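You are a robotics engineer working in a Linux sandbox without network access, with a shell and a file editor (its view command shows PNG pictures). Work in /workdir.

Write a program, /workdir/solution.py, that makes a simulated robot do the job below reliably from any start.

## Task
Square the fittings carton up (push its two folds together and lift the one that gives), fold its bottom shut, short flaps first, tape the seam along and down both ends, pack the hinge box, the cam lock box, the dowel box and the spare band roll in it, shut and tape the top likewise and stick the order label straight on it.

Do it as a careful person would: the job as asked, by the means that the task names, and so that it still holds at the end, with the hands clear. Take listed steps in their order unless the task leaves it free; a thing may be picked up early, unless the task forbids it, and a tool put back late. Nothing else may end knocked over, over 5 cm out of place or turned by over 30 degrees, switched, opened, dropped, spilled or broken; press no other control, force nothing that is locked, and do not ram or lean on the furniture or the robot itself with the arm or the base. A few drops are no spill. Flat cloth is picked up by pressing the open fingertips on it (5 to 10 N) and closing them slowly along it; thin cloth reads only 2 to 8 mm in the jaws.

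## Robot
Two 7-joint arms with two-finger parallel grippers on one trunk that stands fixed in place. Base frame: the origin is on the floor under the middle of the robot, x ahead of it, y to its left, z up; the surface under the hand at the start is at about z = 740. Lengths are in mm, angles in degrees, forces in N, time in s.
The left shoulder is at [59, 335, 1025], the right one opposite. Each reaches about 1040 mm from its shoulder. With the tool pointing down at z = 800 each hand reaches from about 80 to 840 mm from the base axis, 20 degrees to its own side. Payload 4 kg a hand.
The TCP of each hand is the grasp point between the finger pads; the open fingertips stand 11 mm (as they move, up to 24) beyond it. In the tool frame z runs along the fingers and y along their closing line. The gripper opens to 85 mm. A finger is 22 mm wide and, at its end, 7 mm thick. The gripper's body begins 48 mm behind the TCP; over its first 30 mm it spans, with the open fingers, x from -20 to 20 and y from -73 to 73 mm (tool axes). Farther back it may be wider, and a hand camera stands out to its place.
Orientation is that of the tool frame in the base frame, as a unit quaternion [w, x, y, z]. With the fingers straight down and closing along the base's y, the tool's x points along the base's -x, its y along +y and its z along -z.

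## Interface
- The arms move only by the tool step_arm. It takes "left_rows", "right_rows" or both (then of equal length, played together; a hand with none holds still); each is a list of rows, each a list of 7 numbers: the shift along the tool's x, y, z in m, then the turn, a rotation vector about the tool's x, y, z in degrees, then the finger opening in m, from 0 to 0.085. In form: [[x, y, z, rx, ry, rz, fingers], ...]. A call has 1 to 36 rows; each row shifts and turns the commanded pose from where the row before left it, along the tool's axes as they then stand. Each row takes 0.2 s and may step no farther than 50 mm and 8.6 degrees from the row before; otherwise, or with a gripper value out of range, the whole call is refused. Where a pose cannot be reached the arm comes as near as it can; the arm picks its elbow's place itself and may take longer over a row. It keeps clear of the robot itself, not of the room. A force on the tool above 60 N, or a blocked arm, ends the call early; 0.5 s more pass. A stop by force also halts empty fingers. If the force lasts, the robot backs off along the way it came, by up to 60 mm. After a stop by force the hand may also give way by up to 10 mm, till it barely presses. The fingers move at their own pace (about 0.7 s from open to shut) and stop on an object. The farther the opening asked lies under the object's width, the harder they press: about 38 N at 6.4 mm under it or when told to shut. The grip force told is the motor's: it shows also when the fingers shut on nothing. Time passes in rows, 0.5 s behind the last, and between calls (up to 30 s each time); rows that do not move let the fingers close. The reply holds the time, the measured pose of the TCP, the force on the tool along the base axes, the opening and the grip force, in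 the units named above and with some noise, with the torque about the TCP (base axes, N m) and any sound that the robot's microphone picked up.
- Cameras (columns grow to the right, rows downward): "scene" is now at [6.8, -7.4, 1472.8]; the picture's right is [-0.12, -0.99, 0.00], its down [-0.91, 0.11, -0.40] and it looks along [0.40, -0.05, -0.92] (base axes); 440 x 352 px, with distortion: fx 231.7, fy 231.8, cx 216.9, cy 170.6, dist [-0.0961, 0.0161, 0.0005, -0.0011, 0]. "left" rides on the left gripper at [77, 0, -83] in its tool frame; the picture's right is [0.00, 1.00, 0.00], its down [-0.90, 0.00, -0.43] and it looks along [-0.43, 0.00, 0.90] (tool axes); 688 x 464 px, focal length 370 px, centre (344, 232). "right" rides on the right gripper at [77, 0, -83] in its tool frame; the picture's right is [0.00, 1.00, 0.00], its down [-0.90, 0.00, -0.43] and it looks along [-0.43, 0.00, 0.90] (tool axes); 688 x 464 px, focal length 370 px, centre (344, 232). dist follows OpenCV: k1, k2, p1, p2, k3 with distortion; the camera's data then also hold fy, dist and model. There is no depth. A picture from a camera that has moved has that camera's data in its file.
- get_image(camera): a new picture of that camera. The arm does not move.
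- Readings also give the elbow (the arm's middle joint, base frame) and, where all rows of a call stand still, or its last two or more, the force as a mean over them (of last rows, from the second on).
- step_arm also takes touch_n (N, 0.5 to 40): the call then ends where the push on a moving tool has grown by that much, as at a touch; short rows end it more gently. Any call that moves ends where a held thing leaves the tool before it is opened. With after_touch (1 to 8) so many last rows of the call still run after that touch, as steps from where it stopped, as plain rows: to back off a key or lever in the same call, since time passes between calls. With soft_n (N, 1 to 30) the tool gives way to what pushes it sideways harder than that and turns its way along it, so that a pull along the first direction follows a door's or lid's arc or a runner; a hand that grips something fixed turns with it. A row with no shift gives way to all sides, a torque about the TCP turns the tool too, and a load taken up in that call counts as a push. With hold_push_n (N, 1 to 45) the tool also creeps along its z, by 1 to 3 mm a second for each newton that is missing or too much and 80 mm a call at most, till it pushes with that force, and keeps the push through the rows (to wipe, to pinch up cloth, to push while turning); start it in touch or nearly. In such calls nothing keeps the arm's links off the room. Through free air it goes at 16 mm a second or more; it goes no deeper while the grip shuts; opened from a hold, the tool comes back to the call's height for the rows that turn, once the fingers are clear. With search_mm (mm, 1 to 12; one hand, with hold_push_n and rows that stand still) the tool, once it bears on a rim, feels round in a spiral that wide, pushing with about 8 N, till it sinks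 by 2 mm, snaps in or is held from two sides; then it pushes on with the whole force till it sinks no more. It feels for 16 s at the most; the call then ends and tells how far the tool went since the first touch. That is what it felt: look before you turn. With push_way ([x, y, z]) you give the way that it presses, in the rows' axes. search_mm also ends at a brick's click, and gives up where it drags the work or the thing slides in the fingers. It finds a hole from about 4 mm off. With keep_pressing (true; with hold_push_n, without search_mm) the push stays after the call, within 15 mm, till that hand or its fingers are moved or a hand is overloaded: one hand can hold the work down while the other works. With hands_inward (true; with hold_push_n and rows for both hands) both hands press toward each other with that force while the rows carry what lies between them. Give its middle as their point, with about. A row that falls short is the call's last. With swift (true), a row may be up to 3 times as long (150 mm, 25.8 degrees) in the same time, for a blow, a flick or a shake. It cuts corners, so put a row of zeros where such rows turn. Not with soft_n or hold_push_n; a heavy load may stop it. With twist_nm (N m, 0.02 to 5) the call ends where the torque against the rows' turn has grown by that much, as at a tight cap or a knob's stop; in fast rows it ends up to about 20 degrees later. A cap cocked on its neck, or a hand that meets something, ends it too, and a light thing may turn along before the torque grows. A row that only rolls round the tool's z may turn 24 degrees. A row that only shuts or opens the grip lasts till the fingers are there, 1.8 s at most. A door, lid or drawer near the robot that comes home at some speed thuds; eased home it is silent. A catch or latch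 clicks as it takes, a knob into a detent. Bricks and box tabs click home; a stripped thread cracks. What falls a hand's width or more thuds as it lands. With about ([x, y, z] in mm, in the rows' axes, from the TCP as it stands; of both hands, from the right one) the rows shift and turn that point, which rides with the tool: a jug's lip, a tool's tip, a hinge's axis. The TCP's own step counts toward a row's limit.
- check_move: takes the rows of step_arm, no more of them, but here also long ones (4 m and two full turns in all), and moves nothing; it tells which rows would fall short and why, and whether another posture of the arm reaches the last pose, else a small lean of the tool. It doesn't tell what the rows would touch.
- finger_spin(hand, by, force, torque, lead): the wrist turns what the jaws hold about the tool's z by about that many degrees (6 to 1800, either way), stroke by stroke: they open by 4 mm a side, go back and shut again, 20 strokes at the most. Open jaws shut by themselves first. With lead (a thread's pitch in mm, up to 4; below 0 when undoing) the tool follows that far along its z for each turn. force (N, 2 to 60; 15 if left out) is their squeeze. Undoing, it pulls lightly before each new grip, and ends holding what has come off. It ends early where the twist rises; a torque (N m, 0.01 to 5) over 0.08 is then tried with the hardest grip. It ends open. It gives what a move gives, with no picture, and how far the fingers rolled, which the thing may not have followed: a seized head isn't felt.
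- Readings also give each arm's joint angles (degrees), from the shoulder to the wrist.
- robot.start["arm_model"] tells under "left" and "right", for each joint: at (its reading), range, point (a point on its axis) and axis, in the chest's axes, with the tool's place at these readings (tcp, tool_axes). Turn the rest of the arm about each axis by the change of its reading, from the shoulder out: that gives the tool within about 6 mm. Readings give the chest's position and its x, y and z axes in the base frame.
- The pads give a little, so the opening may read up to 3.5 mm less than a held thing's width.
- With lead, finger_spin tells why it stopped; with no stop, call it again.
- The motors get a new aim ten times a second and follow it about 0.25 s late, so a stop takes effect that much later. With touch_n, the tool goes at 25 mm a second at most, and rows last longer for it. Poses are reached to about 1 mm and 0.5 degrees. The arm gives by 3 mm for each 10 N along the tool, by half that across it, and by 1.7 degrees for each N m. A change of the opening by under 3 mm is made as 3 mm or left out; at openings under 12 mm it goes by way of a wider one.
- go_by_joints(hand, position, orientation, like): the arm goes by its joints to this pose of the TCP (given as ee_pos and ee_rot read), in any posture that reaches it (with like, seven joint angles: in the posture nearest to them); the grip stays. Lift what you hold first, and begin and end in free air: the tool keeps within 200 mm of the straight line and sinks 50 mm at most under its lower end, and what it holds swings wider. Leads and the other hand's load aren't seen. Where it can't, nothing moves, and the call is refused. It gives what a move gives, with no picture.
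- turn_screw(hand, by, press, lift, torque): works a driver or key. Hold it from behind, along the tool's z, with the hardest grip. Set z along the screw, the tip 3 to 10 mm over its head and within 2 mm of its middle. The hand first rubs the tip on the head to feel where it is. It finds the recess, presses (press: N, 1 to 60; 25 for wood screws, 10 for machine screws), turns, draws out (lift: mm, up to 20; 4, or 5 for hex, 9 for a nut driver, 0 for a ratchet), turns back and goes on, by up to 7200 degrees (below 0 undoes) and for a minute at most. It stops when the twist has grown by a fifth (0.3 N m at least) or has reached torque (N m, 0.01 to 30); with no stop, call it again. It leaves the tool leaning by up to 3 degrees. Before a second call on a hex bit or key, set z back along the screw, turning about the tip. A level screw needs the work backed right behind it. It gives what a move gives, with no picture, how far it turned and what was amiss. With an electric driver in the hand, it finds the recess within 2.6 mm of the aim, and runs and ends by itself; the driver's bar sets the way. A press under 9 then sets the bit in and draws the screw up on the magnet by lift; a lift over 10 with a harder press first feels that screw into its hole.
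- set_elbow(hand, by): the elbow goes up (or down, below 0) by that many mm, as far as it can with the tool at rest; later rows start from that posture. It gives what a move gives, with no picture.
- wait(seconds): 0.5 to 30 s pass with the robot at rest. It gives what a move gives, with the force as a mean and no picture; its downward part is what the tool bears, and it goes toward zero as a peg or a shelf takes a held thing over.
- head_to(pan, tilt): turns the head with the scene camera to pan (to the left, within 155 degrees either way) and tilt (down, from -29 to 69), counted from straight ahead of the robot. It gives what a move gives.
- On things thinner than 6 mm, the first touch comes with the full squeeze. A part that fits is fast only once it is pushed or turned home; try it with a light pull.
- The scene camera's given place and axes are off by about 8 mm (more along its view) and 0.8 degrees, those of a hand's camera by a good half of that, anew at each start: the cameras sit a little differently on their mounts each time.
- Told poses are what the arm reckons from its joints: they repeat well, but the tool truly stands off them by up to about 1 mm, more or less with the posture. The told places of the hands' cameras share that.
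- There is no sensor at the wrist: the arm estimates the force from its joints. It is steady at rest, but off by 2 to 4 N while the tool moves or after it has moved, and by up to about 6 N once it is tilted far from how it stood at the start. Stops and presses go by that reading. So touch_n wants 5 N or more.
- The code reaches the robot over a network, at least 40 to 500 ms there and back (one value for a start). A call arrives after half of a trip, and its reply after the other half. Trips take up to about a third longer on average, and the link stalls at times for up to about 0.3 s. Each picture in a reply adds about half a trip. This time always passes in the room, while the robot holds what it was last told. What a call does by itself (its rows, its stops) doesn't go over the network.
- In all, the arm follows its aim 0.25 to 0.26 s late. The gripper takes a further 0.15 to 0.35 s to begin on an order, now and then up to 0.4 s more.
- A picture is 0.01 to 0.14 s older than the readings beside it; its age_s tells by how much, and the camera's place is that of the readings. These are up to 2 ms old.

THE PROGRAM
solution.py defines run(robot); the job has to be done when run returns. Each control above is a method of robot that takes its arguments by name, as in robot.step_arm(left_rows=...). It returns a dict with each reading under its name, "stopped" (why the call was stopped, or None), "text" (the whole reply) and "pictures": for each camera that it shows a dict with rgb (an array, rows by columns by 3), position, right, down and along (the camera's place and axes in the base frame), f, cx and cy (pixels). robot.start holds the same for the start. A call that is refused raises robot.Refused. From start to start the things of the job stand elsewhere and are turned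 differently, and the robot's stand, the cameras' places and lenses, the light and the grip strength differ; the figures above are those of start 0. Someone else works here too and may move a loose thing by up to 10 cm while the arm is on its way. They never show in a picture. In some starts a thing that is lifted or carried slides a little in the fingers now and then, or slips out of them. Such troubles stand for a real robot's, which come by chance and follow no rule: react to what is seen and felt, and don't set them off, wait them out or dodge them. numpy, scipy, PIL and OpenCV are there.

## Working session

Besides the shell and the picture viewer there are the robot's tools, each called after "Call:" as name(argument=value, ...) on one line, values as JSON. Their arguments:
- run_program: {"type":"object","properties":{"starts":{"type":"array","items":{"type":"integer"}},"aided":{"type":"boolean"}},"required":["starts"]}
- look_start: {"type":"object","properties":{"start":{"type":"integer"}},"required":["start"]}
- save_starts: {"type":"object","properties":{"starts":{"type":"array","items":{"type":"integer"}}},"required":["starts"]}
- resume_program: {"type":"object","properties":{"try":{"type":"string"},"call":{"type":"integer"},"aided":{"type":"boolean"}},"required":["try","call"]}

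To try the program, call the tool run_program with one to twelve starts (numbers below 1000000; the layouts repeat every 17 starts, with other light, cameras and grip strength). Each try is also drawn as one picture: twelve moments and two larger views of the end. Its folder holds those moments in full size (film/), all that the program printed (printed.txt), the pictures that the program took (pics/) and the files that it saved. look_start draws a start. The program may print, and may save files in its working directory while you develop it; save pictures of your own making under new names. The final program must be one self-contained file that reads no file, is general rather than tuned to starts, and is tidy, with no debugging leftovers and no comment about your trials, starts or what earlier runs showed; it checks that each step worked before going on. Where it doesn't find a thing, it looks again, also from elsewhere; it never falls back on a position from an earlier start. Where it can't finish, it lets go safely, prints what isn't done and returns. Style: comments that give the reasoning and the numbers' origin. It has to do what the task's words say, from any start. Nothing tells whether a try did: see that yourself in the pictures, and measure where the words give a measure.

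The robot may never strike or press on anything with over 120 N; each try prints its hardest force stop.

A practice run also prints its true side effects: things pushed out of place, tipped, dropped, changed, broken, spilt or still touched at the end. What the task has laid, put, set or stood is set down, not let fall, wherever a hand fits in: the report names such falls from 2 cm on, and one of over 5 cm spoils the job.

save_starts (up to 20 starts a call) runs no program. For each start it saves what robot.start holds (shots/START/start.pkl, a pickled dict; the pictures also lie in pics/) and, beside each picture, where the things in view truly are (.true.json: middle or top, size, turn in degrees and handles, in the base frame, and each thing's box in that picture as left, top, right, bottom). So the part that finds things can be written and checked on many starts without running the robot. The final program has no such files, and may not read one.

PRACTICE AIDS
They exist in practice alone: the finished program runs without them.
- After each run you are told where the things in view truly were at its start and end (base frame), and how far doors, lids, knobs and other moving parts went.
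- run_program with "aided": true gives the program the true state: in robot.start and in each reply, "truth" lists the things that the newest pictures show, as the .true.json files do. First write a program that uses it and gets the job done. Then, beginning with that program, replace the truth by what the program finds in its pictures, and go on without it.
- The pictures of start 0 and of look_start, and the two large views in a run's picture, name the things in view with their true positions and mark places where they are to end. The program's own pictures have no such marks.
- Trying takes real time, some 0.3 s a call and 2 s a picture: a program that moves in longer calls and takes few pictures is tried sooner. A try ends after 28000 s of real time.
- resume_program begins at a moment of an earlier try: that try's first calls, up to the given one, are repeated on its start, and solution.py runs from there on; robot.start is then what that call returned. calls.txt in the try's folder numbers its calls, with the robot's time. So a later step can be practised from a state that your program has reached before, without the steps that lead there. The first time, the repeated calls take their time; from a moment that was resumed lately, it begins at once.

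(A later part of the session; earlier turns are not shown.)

```bash
cd /workdir; cat src/eyes.py
```

```text
# ---------------------------------------------------------------- seeing

def block(u, w, z):
    """The corners of a box, from its three spans."""
    return np.array([(a, b, c) for a in u for b in w for c in z], float)


def drum(u, w, radius, z):
    return np.array([(u + radius * cos(a), w + radius * sin(a), c) for c in z for a in range(0, 360, 15)])


# With the table balanced to grey, a colour is told by a = (R - G) / sum and b = (G - B) / sum, which shade
# leaves alone. Each has a test on a, b and the brightness over the table's, and a mix of R, G and B that falls
# off at its edge.
COLOURS = {
    'brown': (lambda a, b, v: (a > .03) & (b > .045) & (a < 1.7 * b), (1, 0, -1)),
    'orange': (lambda a, b, v: (a + b > .22) & (a > .1), (1, 0, -1)),
    'blue': (lambda a, b, v: (a + b < -.13) & (b < -.05), (-1, 0, 1)),
    'green': (lambda a, b, v: (a < -.06) & (b > .01), (-1, 1, 0)),
    'yellow': (lambda a, b, v: (b > .12) & (a < .5 * b) & (a > -.02), (0, 1, -1)),
    'white': (lambda a, b, v: (v > 1.16) & (a + b < .04), (1, 0, 0)),
}


class Model:
    """A thing's looks in one stance: convex solids of one colour about a middle at some height. They may hang on
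    further values with a likely spread; a fit starts from these, or from others. It looks the same again after
    turning by period. Extras are parts of other colours, which are in the way all the same."""

    def __init__(self, colour, solids, height=TABLE, period=180, values=(), spread=(), others=(), extras=()):
        self.colour, self.height, self.period, self.extras = colour, height, period, extras
        self.values, self.spread, self.starts = vec(*values), vec(*spread), [values, *others]
        self.solids = solids if callable(solids) else lambda: solids

    def at(self, place, values=None):
        return [place.put(s) for s in self.solids(*(self.values if values is None else values))]


class View:
    """A picture and its camera; error is how that camera is shifted (mm) and turned (degrees) on its mount."""

    def __init__(self, name, picture, error):
        self.name, self.error = name, error
        self.rgb = np.asarray(picture['rgb'], np.float32)
        self.position = vec(*picture['position'])
        self.axes = np.array([picture[k] for k in ('right', 'down', 'along')], float)
        self.focal = vec(picture['f'], picture.get('fy', picture['f']))
        self.centre, self.lens = vec(picture['cx'], picture['cy']), picture.get('dist')
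        self.hidden = np.zeros(self.rgb.shape[:2], np.uint8)
        self.masks = {}

    def local(self, points):
        return ((points - self.position) @ self.axes.T - self.error[:3]) @ matrix(np.radians(self.error[3:]))

    def project(self, points):
        local = self.local(points)
        p = np.clip(local[..., :2] / np.maximum(local[..., 2:], 5), -20, 20)
        if self.lens is not None:
            k1, k2, p1, p2, k3 = self.lens
            r = np.minimum((p * p).sum(-1, keepdims=True), 2.5)
            p = p * (1 + r * (k1 + r * (k2 + r * k3)) + 2 * p @ [[p2], [p1]]) + r * (p2, p1)
        return self.centre + self.focal * p

    def read(self, image, pixels, outside=0):
        """The image's values at these pixels."""
        flat = pixels.reshape(-1, 2).astype(np.float32)
        flat = np.pad(flat, ((0, 256 - len(flat) % 256), (0, 0))).reshape(-1, 256, 2)
        values = cv2.remap(image, flat, None, cv2.INTER_LINEAR, borderValue=(outside,) * 3)
        return values.reshape(-1, *image.shape[2:])[:pixels.size // 2].reshape(pixels.shape[:-1] + image.shape[2:])

    def draw(self, solids, grow=0):
        mask = np.zeros_like(self.hidden)
        for solid in solids:
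            if self.local(solid)[:, 2].min() > 5:
                cv2.fillConvexPoly(mask, cv2.convexHull(np.int32(self.project(solid) * 8)), 1, shift=3)
        return cv2.dilate(mask, np.ones((2 * grow + 1,) * 2, np.uint8))

    def mask(self, colour):
        if colour not in self.masks:
            r, g, b = np.moveaxis(cv2.GaussianBlur(self.rgb, (0, 0), .7), 2, 0)
            total = r + g + b + .05
            self.masks[colour] = np.float32(COLOURS[colour][0]((r - g) / total, (g - b) / total, total / 3))
        return self.masks[colour]

    def edges(self, solids, colour, reach, hidden):
        """Looks for the solids' outline, up to reach mm off where they would show.

        Returns for each find its two corners and share between them, the pixel and the normal;
        and how many places were looked at."""
        ends, shares, normals, first = [], [], [], 0
        for solid in solids:
            pixels = self.project(solid)
            hull = cv2.convexHull(np.float32(pixels), returnPoints=False)[:, 0]
            for i, j in zip(hull, np.roll(hull, -1)):
                side = pixels[j] - pixels[i]
                n = min(int(norm(side) / 5 + .6), 150)
                ends += [(first + i, first + j)] * n
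                shares += [(k + .5) / n for k in range(n)]
                normals += [vec(side[1], -side[0]) / max(norm(side), 1)] * n
            first += len(solid)
        ends, shares, normals = np.reshape(ends, (-1, 2)).astype(int), vec(*shares)[:, None], np.reshape(normals, (-1, 2))
        corners = np.vstack(solids)
        points = corners[ends[:, 0]] * (1 - shares) + corners[ends[:, 1]] * shares
        pixels = self.project(points)
        depth = np.maximum(self.local(points)[:, 2], 40)
        span = np.maximum(reach * self.focal[0] / depth, 1.5)[:, None]
        # Slits of under 9 mm, as between the flaps, are no outline.
        own, beyond = self.draw(solids), pixels + 9 * self.focal[0] / depth[:, None] * normals
        keep = (self.read(own, pixels + 2 * normals) | self.read(own, beyond) | self.read(hidden, pixels, 1)) == 0
        ends, shares, normals, pixels, span = (a[keep] for a in (ends, shares, normals, pixels, span))
        steps = np.arange(-1 * math.ceil(span.max(initial=2)) - 3, span.max(initial=2) + 3.1, .5)
        lines = pixels[:, None] + steps[:, None] * normals[:, None]
        level = self.read(self.rgb @ np.float32(COLOURS[colour][1]), lines)
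        inside, covered = self.read(self.mask(colour), lines), self.read(hidden, lines, 1)
        # Four samples are two pixels: about the cameras' blur.
        fall = sum(np.roll(level, k, 1) - np.roll(level, -k, 1) for k in (1, 2, 3, 4)) / 4
        likely = np.maximum(np.roll(inside, 3, 1), np.roll(inside, 6, 1)) > .4
        likely &= (np.roll(covered, -4, 1) == 0) & (abs(steps) <= span) & (fall > .06)
        likely &= (fall >= np.roll(fall, 1, 1)) & (fall >= np.roll(fall, -1, 1))
        best = np.argmax(likely * fall * (1 - .4 * abs(steps) / span), 1)
        rows = np.flatnonzero(likely[np.arange(len(best)), best])
        before, peak, after = (fall[rows, best[rows] + k] for k in (-1, 0, 1))
        off = steps[best[rows]] + .25 * (after - before) / (2 * peak - before - after + 1e-6)
        return (ends[rows], shares[rows], pixels[rows] + off[:, None] * normals[rows], normals[rows]), len(best)


def search(model, views, hidden, spots):
    """The few places among spots that have the model's colour within its outline and not around it."""
    solids = model.solids(*model.values)
    chance = np.random.default_rng(0)
    inner = np.array([chance.dirichlet([.3] * 4) @ s[chance.choice(len(s), 4, False)] for s in (solids * 48)[:48]])
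    hull = cv2.convexHull(np.float32(np.vstack(solids)[:, :2]))[:, 0]
    rim = np.linspace(hull, np.roll(hull, 1, 0), 9)[:8].swapaxes(0, 1).reshape(-1, 2)
    rim = rim[np.linspace(0, len(rim), 33)[:32].astype(int)]
    outer = np.c_[rim + 18 * (rim - hull.mean(0)) / np.linalg.norm(rim - hull.mean(0), axis=1, keepdims=True),
                  np.full(32, inner[:, 2].mean())]
    points, weights = np.vstack([inner, outer]), np.r_[np.ones(48), -np.ones(32)]
    kernel = np.ones((7, 7), np.uint8)
    maps = [(cv2.morphologyEx(v.mask(model.colour), cv2.MORPH_CLOSE, kernel) * 2 - 1) * (1 - h) for v, h in zip(views, hidden)]
    spots = np.c_[spots, np.full(len(spots), model.height)]
    spots = spots[sum(v.read(cv2.dilate(m, kernel, iterations=3), v.project(spots)) > 0 for v, m in zip(views, maps)) > 0]
    found = []
    for yaw in -np.arange(0, model.period, 10 if len(spots) else 360):
        placed = spots[:, None] + points @ turned(Z, yaw).T
        scores = sum(v.read(m, v.project(placed)) @ weights for v, m in zip(views, maps))
        found += [(scores[k], Place(*spots[k], yaw)) for k in np.argsort(-scores)[:6]]
    places = []
    for _, place in sorted(found, key=lambda f: -f[0]):
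        if all(norm(place.middle - p.middle) > 25 or abs(wrap(place.yaw - p.yaw, model.period)) > 25 for p in places):
            places.append(place)
    return places[:4]


def fit(model, place, views, hidden, errors=(), reaches=(14, 8, 4, 3), loose=(100, 100, 40)):
    """Draws the model onto its edges in the views; errors are those of cameras, to be found along with it.

    Returns the place, the model's values, and which share of the outline was found, of how many looks."""
    fits = []
    for first in model.starts:
        if not fits or fits[0][2] < SURE + .1:
            fits.append(fit_from(first, model, place, views, hidden, errors, reaches, loose))
    return max(fits, key=lambda found: found[2])


def fit_from(first, model, place, views, hidden, errors, reaches, loose):
    n = 3 + len(model.values)
    x = np.concatenate([place.middle[:2], [place.yaw], model.values, *errors])
    # The cameras are told to be some 5 mm and 0.5 degrees off.
    prior = np.concatenate([x[:n], np.zeros(6 * len(errors))])
    x[3:n] = first
    spread = np.concatenate([loose, model.spread, *[[5, 5, 5, .5, .5, .5]] * len(errors)])

    def solids(x):
        for k, error in enumerate(errors):
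            error[:] = x[n + 6 * k:][:6]
        return model.at(Place(x[0], x[1], place.middle[2], x[2]), x[3:n])

    def misses(x, finds):
        corners = np.vstack(solids(x))
        return np.concatenate([((v.project(corners[ends[:, 0]] * (1 - share) + corners[ends[:, 1]] * share) - pixel)
                                * normal).sum(1) for v, ((ends, share, pixel, normal), _) in zip(views, finds)])

    for reach in reaches:
        finds = [v.edges(solids(x), model.colour, reach, h) for v, h in zip(views, hidden)]
        for scale in (reach / 3, reach / 5):
            weight = 1 / np.sqrt(1 + (misses(x, finds) / scale) ** 2) / 2
            x = least_squares(lambda x: np.r_[misses(x, finds) * weight, (x - prior) / spread], x,
                              x_scale=spread, method='lm', max_nfev=3 * len(x) + 3).x
    looks = sum(count for _, count in finds)
    # An edge fits within a pixel and a half or, from close by, within a millimetre.
    middle = np.vstack(solids(x)).mean(0)
    slack = [max(1.5, v.focal[0] / max(norm(v.position - middle), 60)) for v in views]
    share = (abs(misses(x, finds)) < np.repeat(slack, [len(found[0]) for found, _ in finds])).sum() / max(looks, 1)
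    return Place(x[0], x[1], place.middle[2], x[2]), x[3:n], share, looks


def hand_parts(opening):
    """The hand as boxes in the tool's axes, a little oversize: body, camera, wrist, fingers and knuckles."""
    half = opening / 2
    parts = [block((-54, 40), (-60, 60), (-135, -50)), block((40, 97), (-47, 47), (-167, -84)),
             block((-44, 44), (-44, 44), (-350, -135))]
    for s in (-1, 1):
        parts += [block((-13, 13), (s * half, s * (half + 11)), (-28, tip_length(opening) + 1)),
                  block((-15, 15), (s * (half + 2), s * (42 + .75 * half)), (-52, -26))]
    return np.array(parts)


def hand_gap(pose, points):
    """How far the hand at this pose stays off the points."""
    parts, local = hand_parts(pose[2]), ((points - pose[0]) @ pose[1])[:, None]
    out = np.maximum(parts.min(1) - local, local - parts.max(1))
    return float((np.linalg.norm(np.maximum(out, 0), axis=2) + np.minimum(out.max(2), 0)).min(initial=100))


def robot_solids(body):
    """Rough shapes of both arms, for what they hide."""
    solids = []
    for h in HANDS:
        p, R = body.pose(h)
        solids += [p + part @ R.T for part in hand_parts(body.opening(h))]
        joints = [*body.arm[h].forward(body.joints(h))[2][[1, 3, 5]], p - 130 * R[:, 2]]
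        ball = block((-42, 42), (-42, 42), (-42, 42))
        solids += [a + f * (b - a) + ball for a, b in zip(joints, joints[1:]) for f in np.linspace(0, 1, 9)]
    return solids


# ---------------------------------------------------------------- the things

# Measured on the carton: 220 x 150 x 96 inside, of 3 mm board, with flaps of 75.
HALF_LENGTH, HALF_WIDTH, HALF_HEIGHT = 113.0, 78.0, 49.5      # outside, shut
SHORT_HINGE, LONG_HINGE = 44.5, 48.0      # from the middle of the walls
FLAP = 75.0
FOLD = 186.5        # from the middle of the flat carton
ON_SIDE, ON_FLAPS, ON_BOTTOM = TABLE + 78.5, TABLE + 124, TABLE + 49.5    # height of the walls' middle
FLOOR = TABLE + 6.5     # inside, on the short bottom flaps

CARTON, GUN, LABEL = 'carton', 'tape gun', 'order label'
GOODS = {'hinge box': ('blue', (110, 55, 35)), 'cam lock box': ('green', (80, 50, 30)),
         'dowel box': ('yellow', (70, 45, 32)), 'spare band roll': ('brown', (55, 55, 22))}


def sheet(u, w, z):
    """A rectangle whose two ends along u lie at the two heights."""
    return np.array([(a, b, c) for a, c in zip(u, z) for b in w], float)


def wheel(radius, width):
    return drum(0, radius, radius, (-width / 2, width / 2))[:, [0, 2, 1]]


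def good_models(colour, size):
    """As it lies, and tipped onto its side."""
    length, width, height = size
    if length == width:
        return [Model(colour, [drum(0, 0, length / 2, (0, height))], period=10), Model(colour, [wheel(length / 2, height)])]
    return [Model(colour, [block((-length / 2, length / 2), (-w / 2, w / 2), (0, h))])
            for w, h in ((width, height), (height, width))]


def carton_model(height, short=0, long=0, other_end_open=True):
    """The squared carton. Its values are how far the corners are off square, and the angles of the short and
    long flaps on top; on its side, that is the end toward the robot."""
    def solids(shear, *angles):
        parts = [block((-HALF_LENGTH, HALF_LENGTH), (-HALF_WIDTH, HALF_WIDTH), (-LONG_HINGE, LONG_HINGE))]
        for end, four in ((1, angles), (-1, [0] * 4 * other_end_open)):
            for out, aside, angle in zip((X, -X, Y, -Y), (Y, Y, X, X), four):
                half, across, hinge = (HALF_LENGTH, HALF_WIDTH, SHORT_HINGE) if out[0] else (HALF_WIDTH, HALF_LENGTH, LONG_HINGE)
                root, way = half * out + end * hinge * Z, end * cos(angle) * Z - sin(angle) * out
                parts.append(np.array([root + r * way + s * (across - 5) * aside for r in (0, FLAP + 1) for s in (-1, 1)]))
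        axes = np.array([X, sin(shear) * X + cos(shear) * Y, Z])
        if height == ON_SIDE:
            axes = axes @ np.array([X, Z, -Y])
        return [part @ axes for part in parts]

    spread = [1 if a == 90 else 8 if a else 3 for a in (short, short, long, long)]
    period = 360 if height == ON_SIDE and not other_end_open else 180
    angles = short, short, long, long
    # Only tape keeps it square; lying on its side it may sag.
    sagging = [(shear, *angles) for shear in (-12, 12) if height == ON_SIDE and other_end_open]
    return Model('brown', solids, height, period, (0, *angles), (7 if sagging else 3 if other_end_open else .5, *spread), sagging)


# The upper layer of the flat carton: the back wall, and the left wall that rises to it.
FLAT = Model('brown', [sheet((-35, FOLD), (-48, 48), (12.5, 12.5)), sheet((-32, FOLD - 4), (-124.5, 124.5), (12.5, 12.5)),
                       sheet((-FOLD, -35), (-44, 44), (7, 12)), sheet((4 - FOLD, -38), (-122, 122), (7, 12))])
# The flaps are open, then the short ones creased, then the long ones, then all taped; creases spring back by 40 %.
FLAP_ANGLES = ((0, 0), (78, 0), (75, 53), (90, 90))
# The carton's forms in the order of the job.
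FORMS = [FLAT, carton_model(ON_SIDE), *[carton_model(ON_FLAPS, *angles) for angles in FLAP_ANGLES],
         carton_model(ON_SIDE, other_end_open=False), *[carton_model(ON_BOTTOM, *angles, False) for angles in FLAP_ANGLES]]

# The gun lies on its side plate, with u toward its nose and its origin where it is gripped: roll, handle and nose.
GUN_PARTS = drum(74.5, 27, 54, (7, 55)), block((-114.5, 15), (-10.5, 10.5), (16, 43)), block((104, 193), (-45, 5), (3, 55))
GUN_MODEL = Model('orange', GUN_PARTS[:2], period=360, extras=GUN_PARTS[2:])
GUN_GRIP = 37       # height of the TCP on the handle, with the fingertips 3 mm under it
# After a fall it may lie with the plate up, or stand on its roll.
TURNED_PARTS = [part * (1, -1, -1) + 58 * Z for part in GUN_PARTS]
UPSIDE_DOWN = Model('orange', TURNED_PARTS[:2], period=360, extras=TURNED_PARTS[2:])
ON_ITS_ROLL = Model('orange', [wheel(54, 48)], extras=[block((-150, 150), (-25, 25), (0, 80))])
# The label juts out toward -u from the liner on its dispenser, which helps to find it.
LABEL_MODEL = Model('white', [sheet((-45, 45), (-30, 30), (0, 0))], TABLE + 75)
LINER_MODEL = Model('white', [sheet((-45, 45), (-30, 30), (0, 0)), sheet((4, 95), (-50, 50), (0, 0))], TABLE + 75, 360,
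                    extras=[block((6, 98), (-53, 53), (-75, 0))])

SCENE = 'scene'
USED_DEPTH = 540    # of the table; what lies farther back is out of reach
SEEN, SURE = .5, .72    # shares of a thing's outline


def eye_pose(eye, target, side):
    """The pose that has the hand's camera at eye, looking at target from that side of the hand."""
    along = unit(target - eye)
    up = unit(side - along * (side @ along))
    R = frame(.9 * along + .43 * up, .9 * up - .43 * along)
    return eye - R @ vec(77, 0, -83), R, 85


class Eyes:
    """Knows where and in which stance the things were last seen."""

    def __init__(self, body):
        self.body = body
        self.error = {camera: np.zeros(6) for camera in (SCENE, *HANDS)}
        # Until the table is seen: the part of it that lies under the hands.
        self.front, self.right, self.left, self.leaflet = 430, -400, 400, [(720, -400), (720, 400)]
        self.tint, self.level = {}, np.zeros(3)
        self.stances = {CARTON: [FLAT], GUN: [GUN_MODEL], LABEL: [LINER_MODEL], **{n: good_models(*GOODS[n]) for n in GOODS}}
        self.model = {name: models[0] for name, models in self.stances.items()}
        self.place, self.values, self.confirmed = {}, {}, {}

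    def note(self, name, place, model=None, values=None):
        self.model[name] = model or self.model[name]
        if name == CARTON:
            self.stances[name] = [self.model[name]]
        self.place[name], self.values[name] = place.but(z=self.model[name].height), values

    def solids(self, name):
        place = self.place[name]
        return self.model[name].at(place, self.values[name]) + [place.put(s) for s in self.model[name].extras]

    def points(self, *names):
        """Points on the edges and faces of those of these things that stand on the table."""
        lines = [np.linspace(s[i], s[j], 2 + int(norm(s[i] - s[j]) / 12))
                 for name in names if name in self.place for s in self.solids(name)
                 for i in range(len(s)) for j in (range(i) if len(s) <= 8 else [i - 1])]
        return np.vstack([vec(0, 0, -1e4), *lines])

    def others(self, *names):
        return self.points(*[name for name in self.place if name not in names])

    def to_leaflet(self, points):
        x, y = points[..., 0], points[..., 1]
        (x0, y0), (x1, y1) = self.leaflet
        beside = np.maximum(0, np.maximum(y0 - y, y - y1))
        ahead = np.interp(y, (y0, y1), (x0, x1)) - x
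        return np.where(beside > 0, np.hypot(beside, np.maximum(ahead, 0)), ahead)

    def room(self, points):
        """How far these points lie from the table's edges and in front of the leaflet, whichever is less."""
        x, y = points[..., 0], points[..., 1]
        return np.min([x - self.front, self.front + USED_DEPTH - x, y - self.right, self.left - y, self.to_leaflet(points)], 0)

    def leaflet_solid(self):
        """It leans back from its foot."""
        return np.array([(x + back, y, TABLE + up) for x, y in self.leaflet for back, up in ((0, 0), (95, 265), (130, 0))])

    def spots(self, step, margin=0):
        """A grid over the table."""
        grid = np.mgrid[self.front:self.front + USED_DEPTH:step, self.right:self.left:step].reshape(2, -1).T
        return grid[self.room(grid) > margin]

    def view(self, camera, picture=None):
        """A picture in which the table is a grey of 1 and the robot is masked."""
        view = View(camera, picture or self.body.call('get_image', camera=camera)['pictures'][camera], self.error[camera])
        view.hidden = view.draw(robot_solids(self.body), 3 if camera == SCENE else 10)
        spots = self.spots(15, 20)
        pixels = view.project(np.c_[spots, np.full(len(spots), TABLE)])
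        colours = view.read(view.rgb, pixels)[view.read(view.hidden, pixels, 1) == 0] + 1
        tints = colours / colours.mean(1, keepdims=True)
        known = self.tint.get(camera)
        # The light is warm, so the bare table is at most a tenth redder than it is blue.
        grey = abs(tints - (vec(1.06, 1, .94) if known is None else known)).max(1) < (.11 if known is None else .05)
        grey &= colours.mean(1) > 50
        if grey.sum() > 30:
            self.tint.setdefault(camera, np.median(tints[grey], 0))
        level = np.median(colours[grey].mean(1)) if grey.sum() > 30 else 130
        view.rgb = view.rgb / np.float32(level * self.tint.get(camera, 1))
        return view

    def find_table(self, view):
        """The table's edges and the foot of the leaflet, where its grey ends in a picture from the head."""
        xs, ys = np.arange(150, 1200, 4), np.arange(-900, 900, 4)
        pixels = view.project(np.stack([*np.meshgrid(xs, ys, indexing='ij'), np.full((len(xs), len(ys)), TABLE)], -1))
        rgb, shown = view.read(view.rgb, pixels), view.read(view.hidden, pixels, 1) == 0

        def largest(mask):
            mask = cv2.morphologyEx(np.uint8(mask & shown), cv2.MORPH_OPEN, np.ones((3, 3), np.uint8))
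            count, labels, sizes, _ = cv2.connectedComponentsWithStats(mask, connectivity=4)
            expect(count > 1 and sizes[1:, 4].max() > 1500, 'the table is not in sight')
            return labels == 1 + np.argmax(sizes[1:, 4])

        grey = (np.ptp(rgb, axis=2) < .1) & (abs(rgb.mean(2) - 1.05) < .25)
        card = (view.read(view.mask('brown'), pixels) > .5) & (rgb.mean(2) > .65)
        table = grey & largest(cv2.dilate(np.uint8(card), np.ones((5, 5), np.uint8)) | grey)
        rows, columns = np.flatnonzero(table.sum(1) > 100), np.flatnonzero(table.sum(0) > 25)
        self.front, self.right, self.left = xs[rows[0]], ys[columns[0]], ys[columns[-1]]
        middle = abs(ys - (self.left + self.right) / 2) < 330
        white = largest((rgb.mean(2) > 1.3) & middle & (xs > self.front + 250)[:, None])
        # The leaflet's foot is the near side of what is white; it is 420 wide.
        first = np.argmax(white, 0)
        foot = np.flatnonzero(white.any(0) & (first < np.percentile(first[white.any(0)], 30) + 25))
        slope = np.median((first[foot[20:]] - first[foot[:-20]]) / (foot[20:] - foot[:-20]))
        x, y = np.median(xs[first[foot]] - slope * ys[foot]), np.median(ys[foot])
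        self.leaflet = [(x + slope * end, end) for end in (y - 215, y + 215)]
        self.body.arm[RIGHT].wall = self.right - 145    # the room's wall runs that far from the table

    def covers(self, name, view):
        """What hides the thing in this view, or could be taken for it."""
        solids = [self.leaflet_solid()] if name != CARTON else []
        for other, place in self.place.items():
            alike = {self.model[name].colour, self.model[other].colour} <= {'brown', 'orange'}
            nearer = other == CARTON and name in self.place and (
                norm((place.middle - view.position)[:2]) < norm((self.place[name].middle - view.position)[:2]))
            if other != name and (alike or nearer):
                solids += self.solids(other)
        return view.hidden | view.draw(solids, 1 if view.name == SCENE else 3)

    def match(self, name, model, views, hidden, place):
        """Fits a model from place on: the share of its outline that shows, its place and its values."""
        reaches = (28, 14, 8, 4, 3) if name == CARTON else (14, 8, 4, 3)
        place, values, share, looks = fit(model, place.but(z=model.height), views, hidden, reaches=reaches)
        if model is LINER_MODEL:
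            place, _, share, looks = fit(LABEL_MODEL, place, views, hidden, reaches=(4, 3))
            share *= share      # the bare liner has half of that outline too
        if (abs(values - model.values) > 3 * model.spread + 2).any():
            share /= 2
        return share * min(1, looks / (12 if [v.name for v in views] == [SCENE] else 30)), place, model, values

    def see(self, name, views):
        """Notes where the thing is, if the views show it: where it was or, failing that, anywhere in any stance."""
        hidden, last = [self.covers(name, v) for v in views], self.place.get(name)
        fits = [self.match(name, self.model[name], views, hidden, last)] if last else []
        if not fits or fits[0][0] < SURE or name in (CARTON, GUN) and len(self.stances[name]) > 1:
            spots = self.spots(12 if name == CARTON else 7)
            for model in self.stances[name]:
                places = search(model, views, hidden, spots) + ([last] if last and model is not self.model[name] else [])
                fits += [self.match(name, model, views, hidden, place) for place in places]
        share, place, model, values = max(fits, default=(0, None, None, None),
                                          key=lambda f: f[0] + .1 * bool(last and f[1].near(last, 15, 10)))
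        if share > SEEN:
            if last and model.period == 180 and abs(wrap(place.yaw - last.yaw)) > 90:
                place, values = place.facing(last.yaw), None
            self.note(name, place, model, values)
            self.confirmed[name] = model
        return share > SEEN

    def look(self, name, *cameras):
        return self.see(name, [self.view(camera) for camera in cameras])

    def unmoved(self, name, *cameras):
        """Whether the thing shows where it was noted; the note stays as it is."""
        noted = self.place[name], self.model[name], self.values[name]
        there = self.look(name, *cameras) and self.place[name].near(noted[0], 8, 5 + 180 * (noted[1].period < 180))
        self.note(name, *noted)
        return there

    def slide(self, hand, colour, solids, spread, camera):
        """How a thing has slid between the pads, where solids tell in the tool's axes how it should lie:
        along x and z, and turned about y. None if it does not show."""
        p, R = self.body.pose(hand)

        def slid(dx, dz, turn):
            return [p + (s @ turned(Y, turn).T + (dx, 0, dz)) @ R.T for s in solids]

        view, model = self.view(camera), Model(colour, slid, 0, 360, (0, 0, 0), spread, [(0, 0, 12), (0, 0, -12)])
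        _, values, share, looks = fit(model, Place(0, 0, 0, 0), [view], [view.hidden], (), (14, 8, 4, 3, 2), (1e-3,) * 3)
        return values if share > SEEN and looks > 20 else None

    def calibrate(self, views):
        """Finds how the cameras sit on their mounts: that must make the flat carton fit all views at once."""
        hidden = [v.hidden for v in views]
        place, _, share, _ = fit(FLAT, self.place[CARTON], views, hidden, list(self.error.values()), (35, 25, 14, 8, 4, 3, 3))
        if share > SURE:
            self.note(CARTON, place)
        else:
            for error in self.error.values():
                error[:] = 0
        return share > SURE
```

```bash
cd /workdir; sed -n 1,420p src/skills.py
```

```text
# ---------------------------------------------------------------- looking about

def park(body, eyes, *hands):
    """Up and out to the hand's own side, with the camera to the front."""
    middle = (eyes.left + eyes.right) / 4
    body.fly(**{h: (vec(500, middle + SIDE[h] * 360, 1080), frame(leaning(X, 20), X)) for h in hands})


def views_from(body, eyes, **poses):
    body.fly(**{h: body.arm[h].within_reach(pose) for h, pose in poses.items()})
    return [eyes.view(h) for h in poses]


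def find(body, eyes, *names):
    """Looks down on the table from one vantage after another. Returns the things that none of them shows."""
    for ahead, aside in ((230, 370), (200, 170), (370, 280), (90, 280)):
        if names:
            eye = {h: vec(eyes.front + ahead, (eyes.left + eyes.right) / 2 + SIDE[h] * aside, TABLE + 450)
                   for h in HANDS if h not in body.carrying}
            views = views_from(body, eyes, **{h: eye_pose(e, e - Z - SIDE[h] * .15 * Y, X) for h, e in eye.items()})
            views.append(eyes.view(SCENE))
            names = [name for name in names if not eyes.see(name, views)]
    return names


def look_over(body, eyes, name):
    """A look from straight above with the nearer hand, which tells a thing's turn best."""
    point = eyes.place[name].middle
    hand = LEFT if point[1] > 60 else RIGHT
    return eyes.see(name, views_from(body, eyes, **{hand: eye_pose(point + 380 * Z, point, X)}))


def approach(body, eyes, name, hover, *cameras, close=None):
    """Someone may move a thing while the arm is on its way. So this flies to the poses that hover gives for its place
    and looks; if there is close, it goes on to those poses and looks again. Returns the place."""
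    doubted = False
    for _ in range(4):
        before = eyes.place[name]
        body.fly(**hover(before))
        expect(eyes.look(name, *cameras), f'the {name} is not as expected')
        place, back = eyes.place[name], dict(body.aim)
        if place.near(before, 20, 10):
            if not close:
                return place
            poses = close(place)
            body.move(mm=25, **poses)
            if doubted or eyes.unmoved(name, *cameras):
                return place
            doubted = True
            body.move(**{h: back[h] for h in poses})
    raise Trouble(f'the {name} does not stay in its place')


def survey(body, eyes):
    """Finds the table and the flat carton, and with the carton the errors of the cameras."""
    body.call('head_to', pan=0, tilt=52)
    body.shift(left=50 * Z, right=50 * Z)
    park(body, eyes, *HANDS)
    scene = eyes.view(SCENE)
    eyes.find_table(scene)
    expect(eyes.see(CARTON, [scene]) or not find(body, eyes, CARTON), 'the carton is not in sight')
    middle = eyes.place[CARTON].middle
    # Two views a hand, rolled a quarter turn apart, tell a camera's shift from its turn.
    views = views_from(body, eyes, **{h: eye_pose(middle + (-30, 130 * s, 440), middle + (-30, 100 * s, 0), X)
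                                      for h, s in SIDE.items()})
    views += views_from(body, eyes, **{h: eye_pose(middle + (-100, 260 * s, 380), middle + (0, 60 * s, 0), s * Y)
                                       for h, s in SIDE.items()})
    expect(eyes.calibrate([scene, *views]), 'the views of the carton do not agree')
    eyes.find_table(scene)


# ---------------------------------------------------------------- squaring the carton up

ALONG = -30     # where the fingers meet the folds: toward the robot, but wholly on the walls
SLIDE = 70      # the carton slides this far to the right as it rises, away from the goods


def drag_poses(flat, gap):
    """Shut fingertips on top of the flat carton; its left side lies a little lower."""
    return {h: by_tip(flat.at(-115 * s, ALONG + 10, gap + 11 - 1.5 * s), frame(leaning(flat.w, 15), flat.w))
            for h, s in SIDE.items()}


def drag(body, eyes, goal):
    """Shifts the flat carton, and turns it once it is clear of its neighbours."""
    def hover(flat):
        return {h: [body.arm[h].within_reach(drag_poses(flat, 200)[h]), drag_poses(flat, 0)[h]] for h in HANDS}

    flat = approach(body, eyes, CARTON, hover, *HANDS, SCENE, close=lambda flat: drag_poses(flat, 55))
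    body.feel(**drag_poses(flat, 12))
    body.move(mm=5, rest=2, **drag_poses(flat, -7))
    way = [drag_poses(goal.but(yaw=yaw), -7) for yaw in np.linspace(flat.yaw, goal.yaw, 5)]
    body.move(mm=10, deg=4, **{h: [poses[h] for poses in way] for h in HANDS})
    body.move(mm=20, **drag_poses(goal, 40))
    body.shift(left=100 * Z, right=100 * Z)
    eyes.note(CARTON, goal)


def fold_poses(flat):
    """Shut fingertips at the two folds. Flat finger faces would lock both layers in dead centre,
    so they lean, and a corner meets the lower layer on the left and the upper one on the right."""
    return (by_tip(flat.at(-203, ALONG, 2), frame(leaning(flat.u, 10), flat.w)),
            by_tip(flat.at(202, ALONG, 8), frame(leaning(-flat.u, 10), flat.w)))


def squared(flat):
    """Where the carton lies once it is square: its lower wall has not moved but for the slide."""
    return Place(*flat.at(SLIDE - 76)[:2], ON_SIDE, flat.yaw)


def square_up(body, eyes):
    """Squeezes the folds and lifts the right one on its arc."""
    def hover(flat):
        left, right = fold_poses(flat)
        return {LEFT: [body.arm[LEFT].within_reach(shifted(left, 200 * Z)), left],
                RIGHT: [body.arm[RIGHT].within_reach(shifted(right, 200 * Z)), right, shifted(right, 140 * Z - 150 * flat.u)]}

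    def close(flat):
        expect(min(hand_gap(pose, eyes.others(CARTON)) for pose in fold_poses(flat)) > -2, 'there is no room at the folds')
        return {h: shifted(pose, 65 * Z) for h, pose in zip(HANDS, fold_poses(flat))}

    flat = approach(body, eyes, CARTON, hover, *HANDS, SCENE, close=close)
    u, (left, right) = flat.u, fold_poses(flat)
    body.feel(left=shifted(left, 4 * Z), right=shifted(right, 4 * Z))
    body.move(left=left, right=right)
    body.shift(left=28 * u, right=-28 * u, mm=3, rest=2)
    tips = {h: body.pose(h)[0] + body.aim[h][1][:, 2] * tip_length(0) for h in HANDS}
    expect(abs((tips[RIGHT] - tips[LEFT]) @ u - 381) < 9, 'the fingers did not meet the folds')
    hub = tips[RIGHT] - 150 * (cos(2) * u + sin(2) * Z)

    def poses(angle):
        press = np.interp(angle, [10, 30, 50, 80], [16, 4, 2, 1])       # the squeeze fades as the fold gives
        short = np.interp(angle, [45, 80], [0, 5])                      # the finger rolls onto the corner
        lean = np.interp(angle, [20, 85], [10, 33])                     # clear of the rising left wall
        slide = np.interp(angle, [30, 85], [0, SLIDE]) * u
        roll = 7 * ((cos(10) - cos(lean)) * u + (sin(lean) - sin(10)) * Z)
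        diagonal = unit((220 + 150 * cos(angle)) * u + 150 * sin(angle) * Z)
        arc = (150 - short) * (cos(angle) * u + sin(angle) * Z)
        tip = hub + slide + arc - press * diagonal
        tilt = next((t for t in range(0, 31) if body.arm[RIGHT].room(by_tip(tip, turned(u, t) @ right[1])) > 25), 30)
        return (by_tip(tips[LEFT] + slide + press * u + roll, frame(leaning(u, lean), flat.w)),
                by_tip(tip + 10 * sin(tilt) * Z, turned(u, tilt) @ right[1]))

    way = [poses(a) for a in (10, 20, 30, 45, 60, 75, 85)]
    body.move(left=[p[0] for p in way], right=[p[1] for p in way], mm=8)
    body.shift(left=-25 * u + 30 * Z)
    body.shift(left=-50 * u + 170 * Z)
    crease_corners(body, squared(flat))


def crease_corners(body, box):
    """The corners spring back by 43 degrees, so they are creased that far past square. A finger on top does it:
    a push from the side would only slide the carton. The right hand keeps it up until that finger is there."""
    def on_top(angle, gap):
        top = box.at(-45 + 150 * cos(angle), ALONG / 2, HALF_WIDTH + 150 * (sin(angle) - 1) + 2 + gap)
        return by_tip(top, frame(leaning(box.u, 15), box.w))

    body.move(left=on_top(90, 40), rest=0)
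    body.move(left=on_top(90, -4), mm=6, rest=2)
    expect(body.lag(LEFT)[2] > 1.5, 'the carton has not risen')
    body.shift(right=15 * Z + 6 * box.u, mm=5, rest=0)
    body.shift(right=60 * Z + 90 * box.u)
    body.move(left=[on_top(angle, -5) for angle in range(95, 136, 5)] + [on_top(135, -8)], mm=8)
    body.wait(CREASE_TIME - 2)
    body.move(left=[on_top(angle, 0) for angle in (135, 127, 118, 109, 100, 92)] + [on_top(92, 15)], mm=8)
    body.shift(left=70 * Z - 90 * box.u)


# ---------------------------------------------------------------- carrying the carton

SPREAD = 60     # of the fingertips that hold the carton: both stay on its 96 mm wall


def wall_pose(hand, place, half, tilt, inner):
    """Fingertips on the wall that lies half from the middle, along u for the right hand and against it for the left.

    The hand leans out to clear wall and flaps, more so with its camera on the inner side, and is swung about u by tilt."""
    out, (lean, side) = -SIDE[hand] * place.u, (48, -1) if inner else (33, 1)
    down = turned(place.u, tilt) @ -Z
    R = frame(cos(lean) * down - sin(lean) * out, side * out)
    return by_tip(place.middle + half * out + 10 * side * R[:, 0], R, SPREAD)


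class Carry:
    """A way for the carton between both hands, by its ends or its long walls.

    A flip lifts it and turns its near side up; otherwise it slides on the table."""

    def __init__(self, body, start, end, by_ends, flip):
        self.arm, self.half = body.arm, HALF_LENGTH if by_ends else HALF_WIDTH
        change = wrap(end.yaw - start.yaw, 180)
        self.start = start = start.but(yaw=start.yaw + (0 if by_ends else 90)).facing(-90)     # u to the right hand
        self.end = end = end.but(yaw=start.yaw + change)
        turn = 90 if flip else 0
        way = [(start.toward(end, f), turn * f) for f in np.linspace(0, 1, 5)]
        if flip:    # the farthest corner is 146 from the middle
            way = [(start, 0)] + [(p.but(z=TABLE + 165), t) for p, t in way] + [(end.but(z=end.middle[2] - 1), turn)]
        higher = 18 if end.middle[2] < ON_SIDE else 0       # on its bottom it is so low that the hands would meet things
        self.way = [(Place(*p.middle + turned(p.u, turn - t) @ Z * higher, p.yaw), t) for p, t in way]
        # On its side the carton stays square only between fingertips that lie one over the other.
        tilts = range(30, 76, 5) if flip else (-35, 35, 45) if start.middle[2] == ON_SIDE else range(-30, 31, 10)
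        self.inner, self.tilt, self.margin = {}, {}, 60
        for h, arm in body.arm.items():
            # The wrist's roll ends where the camera points at the shoulder.
            self.inner[h] = any(unit((arm.shoulder - p.middle)[:2]) @ p.u[:2] * -SIDE[h] > cos(30) for p, _ in way)
            rooms = {tilt: arm.room(*[wall_pose(h, p, self.half, tilt - t, self.inner[h]) for p, t in self.way[:2] + self.way[-2:]])
                     for tilt in tilts}
            self.tilt[h] = max(rooms, key=lambda tilt: min(rooms[tilt], 60) - abs(tilt - turn * .6) / 3)
            self.margin = min(self.margin, rooms[self.tilt[h]])

    def poses(self, gap, part=slice(None)):
        return {h: [wall_pose(h, p, self.half + gap, self.tilt[h] - t, self.inner[h]) for p, t in self.way[part]] for h in HANDS}

    def off(self, place, height, wish):
        """Poses well out from the walls and their flaps, tilted as near to each hand's wish as the arm reaches."""
        poses = {}
        for h, arm in self.arm.items():
            options = [wall_pose(h, place.but(z=height), self.half + 48, wish[h] + change, self.inner[h])
                       for change in sorted(range(-60, 61, 10), key=abs)]
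            poses[h] = arm.within_reach(max(options, key=lambda pose: min(arm.room(pose), 10)))
        return poses

    def above(self, place):
        return self.off(place, max(place.middle[2] + 175, TABLE + 245), dict.fromkeys(HANDS, 15))

    def beside(self, index):
        place, turn = self.way[index]
        return self.off(place, place.middle[2] + 70, {h: self.tilt[h] - turn for h in HANDS})


def carry(body, eyes, end, by_ends=True, flip=False):
    """Squeezes the carton between both hands and brings it to end."""
    def hover(place):
        plan = Carry(body, place, end, by_ends, flip)
        return {h: [pose, plan.beside(0)[h]] + plan.poses(0)[h] for h, pose in plan.above(plan.start).items()}

    def squeeze(place):
        """Each hand aims 7 mm into the wall, which takes some 10 N."""
        return (body.lag(RIGHT) - body.lag(LEFT)) @ place.u

    plan = Carry(body, approach(body, eyes, CARTON, hover, *HANDS, SCENE), end, by_ends, flip)
    first, last = slice(1), slice(-1, None)
    body.feel(**{h: [pose] + plan.poses(22, first)[h] for h, pose in plan.beside(0).items()})
    # From this near only the head sees it whole.
    expect(not (eyes.look(CARTON, SCENE) and not eyes.place[CARTON].near(plan.start.but(yaw=eyes.place[CARTON].yaw), 22, 1)),
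           'the carton has been moved')
    # The push spreads the fingers. They open as it comes, or the robot takes it for a grip and stops when that fades.
    body.move(mm=5, rest=0, **{h: (*poses[0][:2], SPREAD - 4) for h, poses in plan.poses(-5, first).items()})
    body.move(mm=5, rest=3, **plan.poses(-7, first))
    expect(7 < squeeze(plan.start) < 22, 'the carton is not between the hands')
    body.move(mm=15, deg=5, rest=2, **plan.poses(-7, slice(1, None)))
    held = squeeze(plan.end)
    body.move(mm=8, **plan.poses(22, last))
    body.move(**{h: [plan.beside(-1)[h], pose] for h, pose in plan.above(plan.end).items()})
    expect(held > 5, 'the carton slipped out of the hands')


def swing(body, eyes, goal):
    """Slides and yaws the standing carton: by its ends while they point more to the sides, else by its long walls."""
    while not eyes.place[CARTON].near(goal, 25, 7):
        start = eyes.place[CARTON].facing(0)
        end = goal.but(z=start.middle[2]).facing(start.yaw)
        for change in (-133, -47, 47, 133):
            if min(start.yaw, end.yaw) + 8 < change < max(start.yaw, end.yaw) - 8:
                end = start.toward(end, (change - start.yaw) / (end.yaw - start.yaw))
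        carry(body, eyes, end, abs(wrap((start.yaw + end.yaw) / 2, 180)) > 47)
        eyes.note(CARTON, end)


# ---------------------------------------------------------------- folding the flaps

CREASE_TIME = 10        # a crease held this long springs back by 40 %; longer gains nothing


def flap_pose(hinge, inward, angle, R, radius, gap=0):
    """Fingertips on the outer face of a flap that is folded inward by angle."""
    along, face = cos(angle) * Z + sin(angle) * inward, sin(angle) * Z - cos(angle) * inward
    corner = 10.5 * abs(R[:, 0] @ face) + 6.5 * abs(R[:, 1] @ face)
    return by_tip(hinge + radius * along + (2.5 + corner + gap) * face, R)


def fold_short_flaps(body, eyes):
    """Folds both at once, as one alone would push the carton away. Creased to 130 degrees,
    just short of the goods, they come to rest near 78."""
    def pose(box, hand, angle, gap=0):
        inward = SIDE[hand] * box.facing(-90).u
        hinge = box.at(z=SHORT_HINGE) - (HALF_LENGTH - 1.5) * inward
        return flap_pose(hinge, inward, angle, frame(leaning(inward, 15), -inward), 55, gap)

    def hover(box):
        return {h: [body.arm[h].within_reach(shifted(pose(box, h, 0, 35), 100 * Z)), pose(box, h, 130)] for h in HANDS}

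    box = approach(body, eyes, CARTON, hover, *HANDS, SCENE).facing(-90)
    body.feel(**{h: pose(box, h, 0, 18) for h in HANDS})
    body.move(mm=8, **{h: [pose(box, h, a) for a in range(0, 91, 15)] for h in HANDS})
    stopped = body.move(mm=5, touch=20, **{h: [pose(box, h, a) for a in (105, 118, 130)] for h in HANDS})
    body.wait(CREASE_TIME)
    body.move(mm=8, **{h: [pose(box, h, a) for a in (115, 100, 85, 62)[2 * stopped:]] for h in HANDS})
    body.shift(**{h: 90 * Z - SIDE[h] * 70 * box.u for h in HANDS})


def fold_long_flaps(body, eyes):
    """A long flap jams on the short ones unless these lie flat, so the left hand holds them down
    for the right flap, which then holds them for the left one."""
    def hinge(box, hand):
        return box.at(-70, SIDE[hand] * (HALF_WIDTH - 1.5), LONG_HINGE)

    def on_edge(box, angle, gap=0):
        """Pressing on the flap's edge pins the light carton, where a push on its face would slide it."""
        w, press = box.w, np.interp(angle, [10, 35], [4.5, 1.5]) - gap
        point = (FLAP - press) * (cos(angle) * Z + sin(angle) * w) + 1.5 * (sin(angle) * Z - cos(angle) * w)
        return by_tip(hinge(box, RIGHT) + point, frame(leaning(w, np.interp(angle, [15, 45], [20, 40])), -w))

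    def on_face(box, hand, angle, lean, radius, gap=0):
        inward = -SIDE[hand] * box.w
        return flap_pose(hinge(box, hand), inward, angle, frame(leaning(inward, lean), -box.w), radius, gap)

    def holding(box, height=0):
        return by_tip(box.at(0, 30, LONG_HINGE - 6 + height), frame(leaning(-box.w, 10), -box.w), 85)

    def hover(box):
        box = box.facing(0)
        return {RIGHT: [shifted(on_edge(box, 0, 70), -80 * box.w), on_edge(box, 0), on_edge(box, 60)],
                LEFT: [body.arm[LEFT].within_reach(shifted(holding(box, 135), 40 * box.w)), holding(box)]}

    box = approach(body, eyes, CARTON, hover, *HANDS, SCENE).facing(0)
    body.move(left=holding(box, 100))
    body.feel(left=holding(box, 35))
    body.move(left=holding(box), mm=8)
    body.move(right=on_edge(box, 0, 20))
    body.move(right=[on_edge(box, a) for a in (0, 5, 10, 15, 20, 27, 35, 45)]
              + [on_face(box, RIGHT, a, 50, r) for a, r in ((60, 60), (75, 52), (90, 45), (101, 45))], mm=5, rest=2)
    expect(norm(body.lag(RIGHT)) < 13, 'the right long flap jams')
    body.move(left=holding(box, 105))
    body.move(left=[shifted(on_face(box, LEFT, 0, 30, 50, 25), 60 * Z), on_face(box, LEFT, 0, 30, 50, 15)])
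    body.move(left=[on_face(box, LEFT, a, 30, 50) for a in (0, 15, 30, 45, 60, 75, 90, 99)], mm=8, rest=2)
    expect(norm(body.lag(LEFT)) < 13, 'the left long flap jams')
    body.wait(CREASE_TIME)
    body.shift(mm=10, **{h: 70 * Z + SIDE[h] * 40 * box.w for h in HANDS})
    body.shift(**{h: 50 * Z + SIDE[h] * 70 * box.w for h in HANDS})


# ---------------------------------------------------------------- taping

ROLLER = vec(180, 32, 8)    # in the tool's axes, with the gun gripped just behind its roll
DOWN = -47      # of the roller under the top: half way down the ends
FAR_LEAN = 6
LEAN = 80       # on the near end; the blade cuts at 39


def gun_pose(box, u, height, lean):
    """The pose that has the roller u along the seam and height over the top, with the gun nose down
    and its handle leaning toward the near end."""
    R = frame(box.w, leaning(box.u, lean))
    return box.at(u, 0, HALF_HEIGHT + height) - R @ ROLLER, R


# The roller's way in short: (u, height, lean).
TAPE_WAY = ((160, 40, 0), (145, DOWN, 0), (118, 8, 0), (40, 8, 0), (-40, 8, 25), (-105, 8, 55), (-117, -9, LEAN),
            (-117, DOWN, LEAN), (-145, DOWN, 30), (-150, 60, 20))


def beside_pose(box):
    """The left fingertips on the left flap, leaning away from the gun's path."""
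    return by_tip(box.at(0, 53, HALF_HEIGHT - 2), frame(leaning(-box.w, 45), -box.w), 60)


def handle_pose(gun, height=0):
    return gun.at(z=GUN_GRIP + height), frame(-Z, gun.u)


def hold_shut(body, eyes):
    """The left fingertips, one on each long flap, hold the near end down."""
    def pose(box, height=0):
        box = box.facing(0)
        return by_tip(box.at(-75, 0, HALF_HEIGHT - 9 + height), frame(leaning(box.u, 12), -box.u), 56)

    def hover(box):
        eye = box.at(z=330) - 260 * box.facing(0).w
        return {LEFT: [body.arm[LEFT].within_reach(pose(box, 130)), pose(box)],
                RIGHT: body.arm[RIGHT].within_reach(eye_pose(eye, box.middle, -box.facing(0).w))}

    box = approach(body, eyes, CARTON, hover, *HANDS, SCENE)
    body.move(left=pose(box, 70))
    body.move(left=pose(box), mm=8, rest=2)
    expect(4 < body.lag(LEFT)[2] < 14, 'the long flaps do not lie shut')
    return box.facing(0)


def take_gun(body, eyes):
    """Returns where it lay."""
    def hover(gun):
        return {RIGHT: [body.arm[RIGHT].within_reach((*handle_pose(gun, 240), 50)), handle_pose(gun)]}

    model = eyes.model[GUN]
    gun = approach(body, eyes, GUN, hover, RIGHT, close=lambda gun: {RIGHT: handle_pose(gun, 70)})
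    expect(eyes.model[GUN] is model, 'the tape gun does not lie as it seemed to')
    body.feel(right=handle_pose(gun))
    body.grip(RIGHT, 0)
    expect(19 < body.opening(RIGHT) < 25, 'the handle of the tape gun is not in the fingers')
    eyes.level = np.zeros(3)
    eyes.level = gun_slide(eyes, eyes.level)    # it has not slid yet, so this much is the camera's error
    body.hold(RIGHT, GUN)
    del eyes.place[GUN]
    eyes.stances[GUN] = [GUN_MODEL, UPSIDE_DOWN, ON_ITS_ROLL]
    body.move(right=handle_pose(gun, 30), mm=10, rest=0)
    body.move(right=[handle_pose(gun, 80), body.arm[RIGHT].within_reach(handle_pose(gun, 300))], mm=30, rest=0)
    return gun


def gun_slide(eyes, otherwise):
    """How the gun lies in the hand now, by its roll: its weight turns it a little between the pads."""
    roll = (GUN_PARTS[0] - GUN_GRIP * Z) * (1, -1, -1)
    slide = eyes.slide(RIGHT, GUN_MODEL.colour, [roll], (6, .1, 8), RIGHT)
    return otherwise if slide is None else slide - eyes.level


def lay_gun(body, eyes, home):
```

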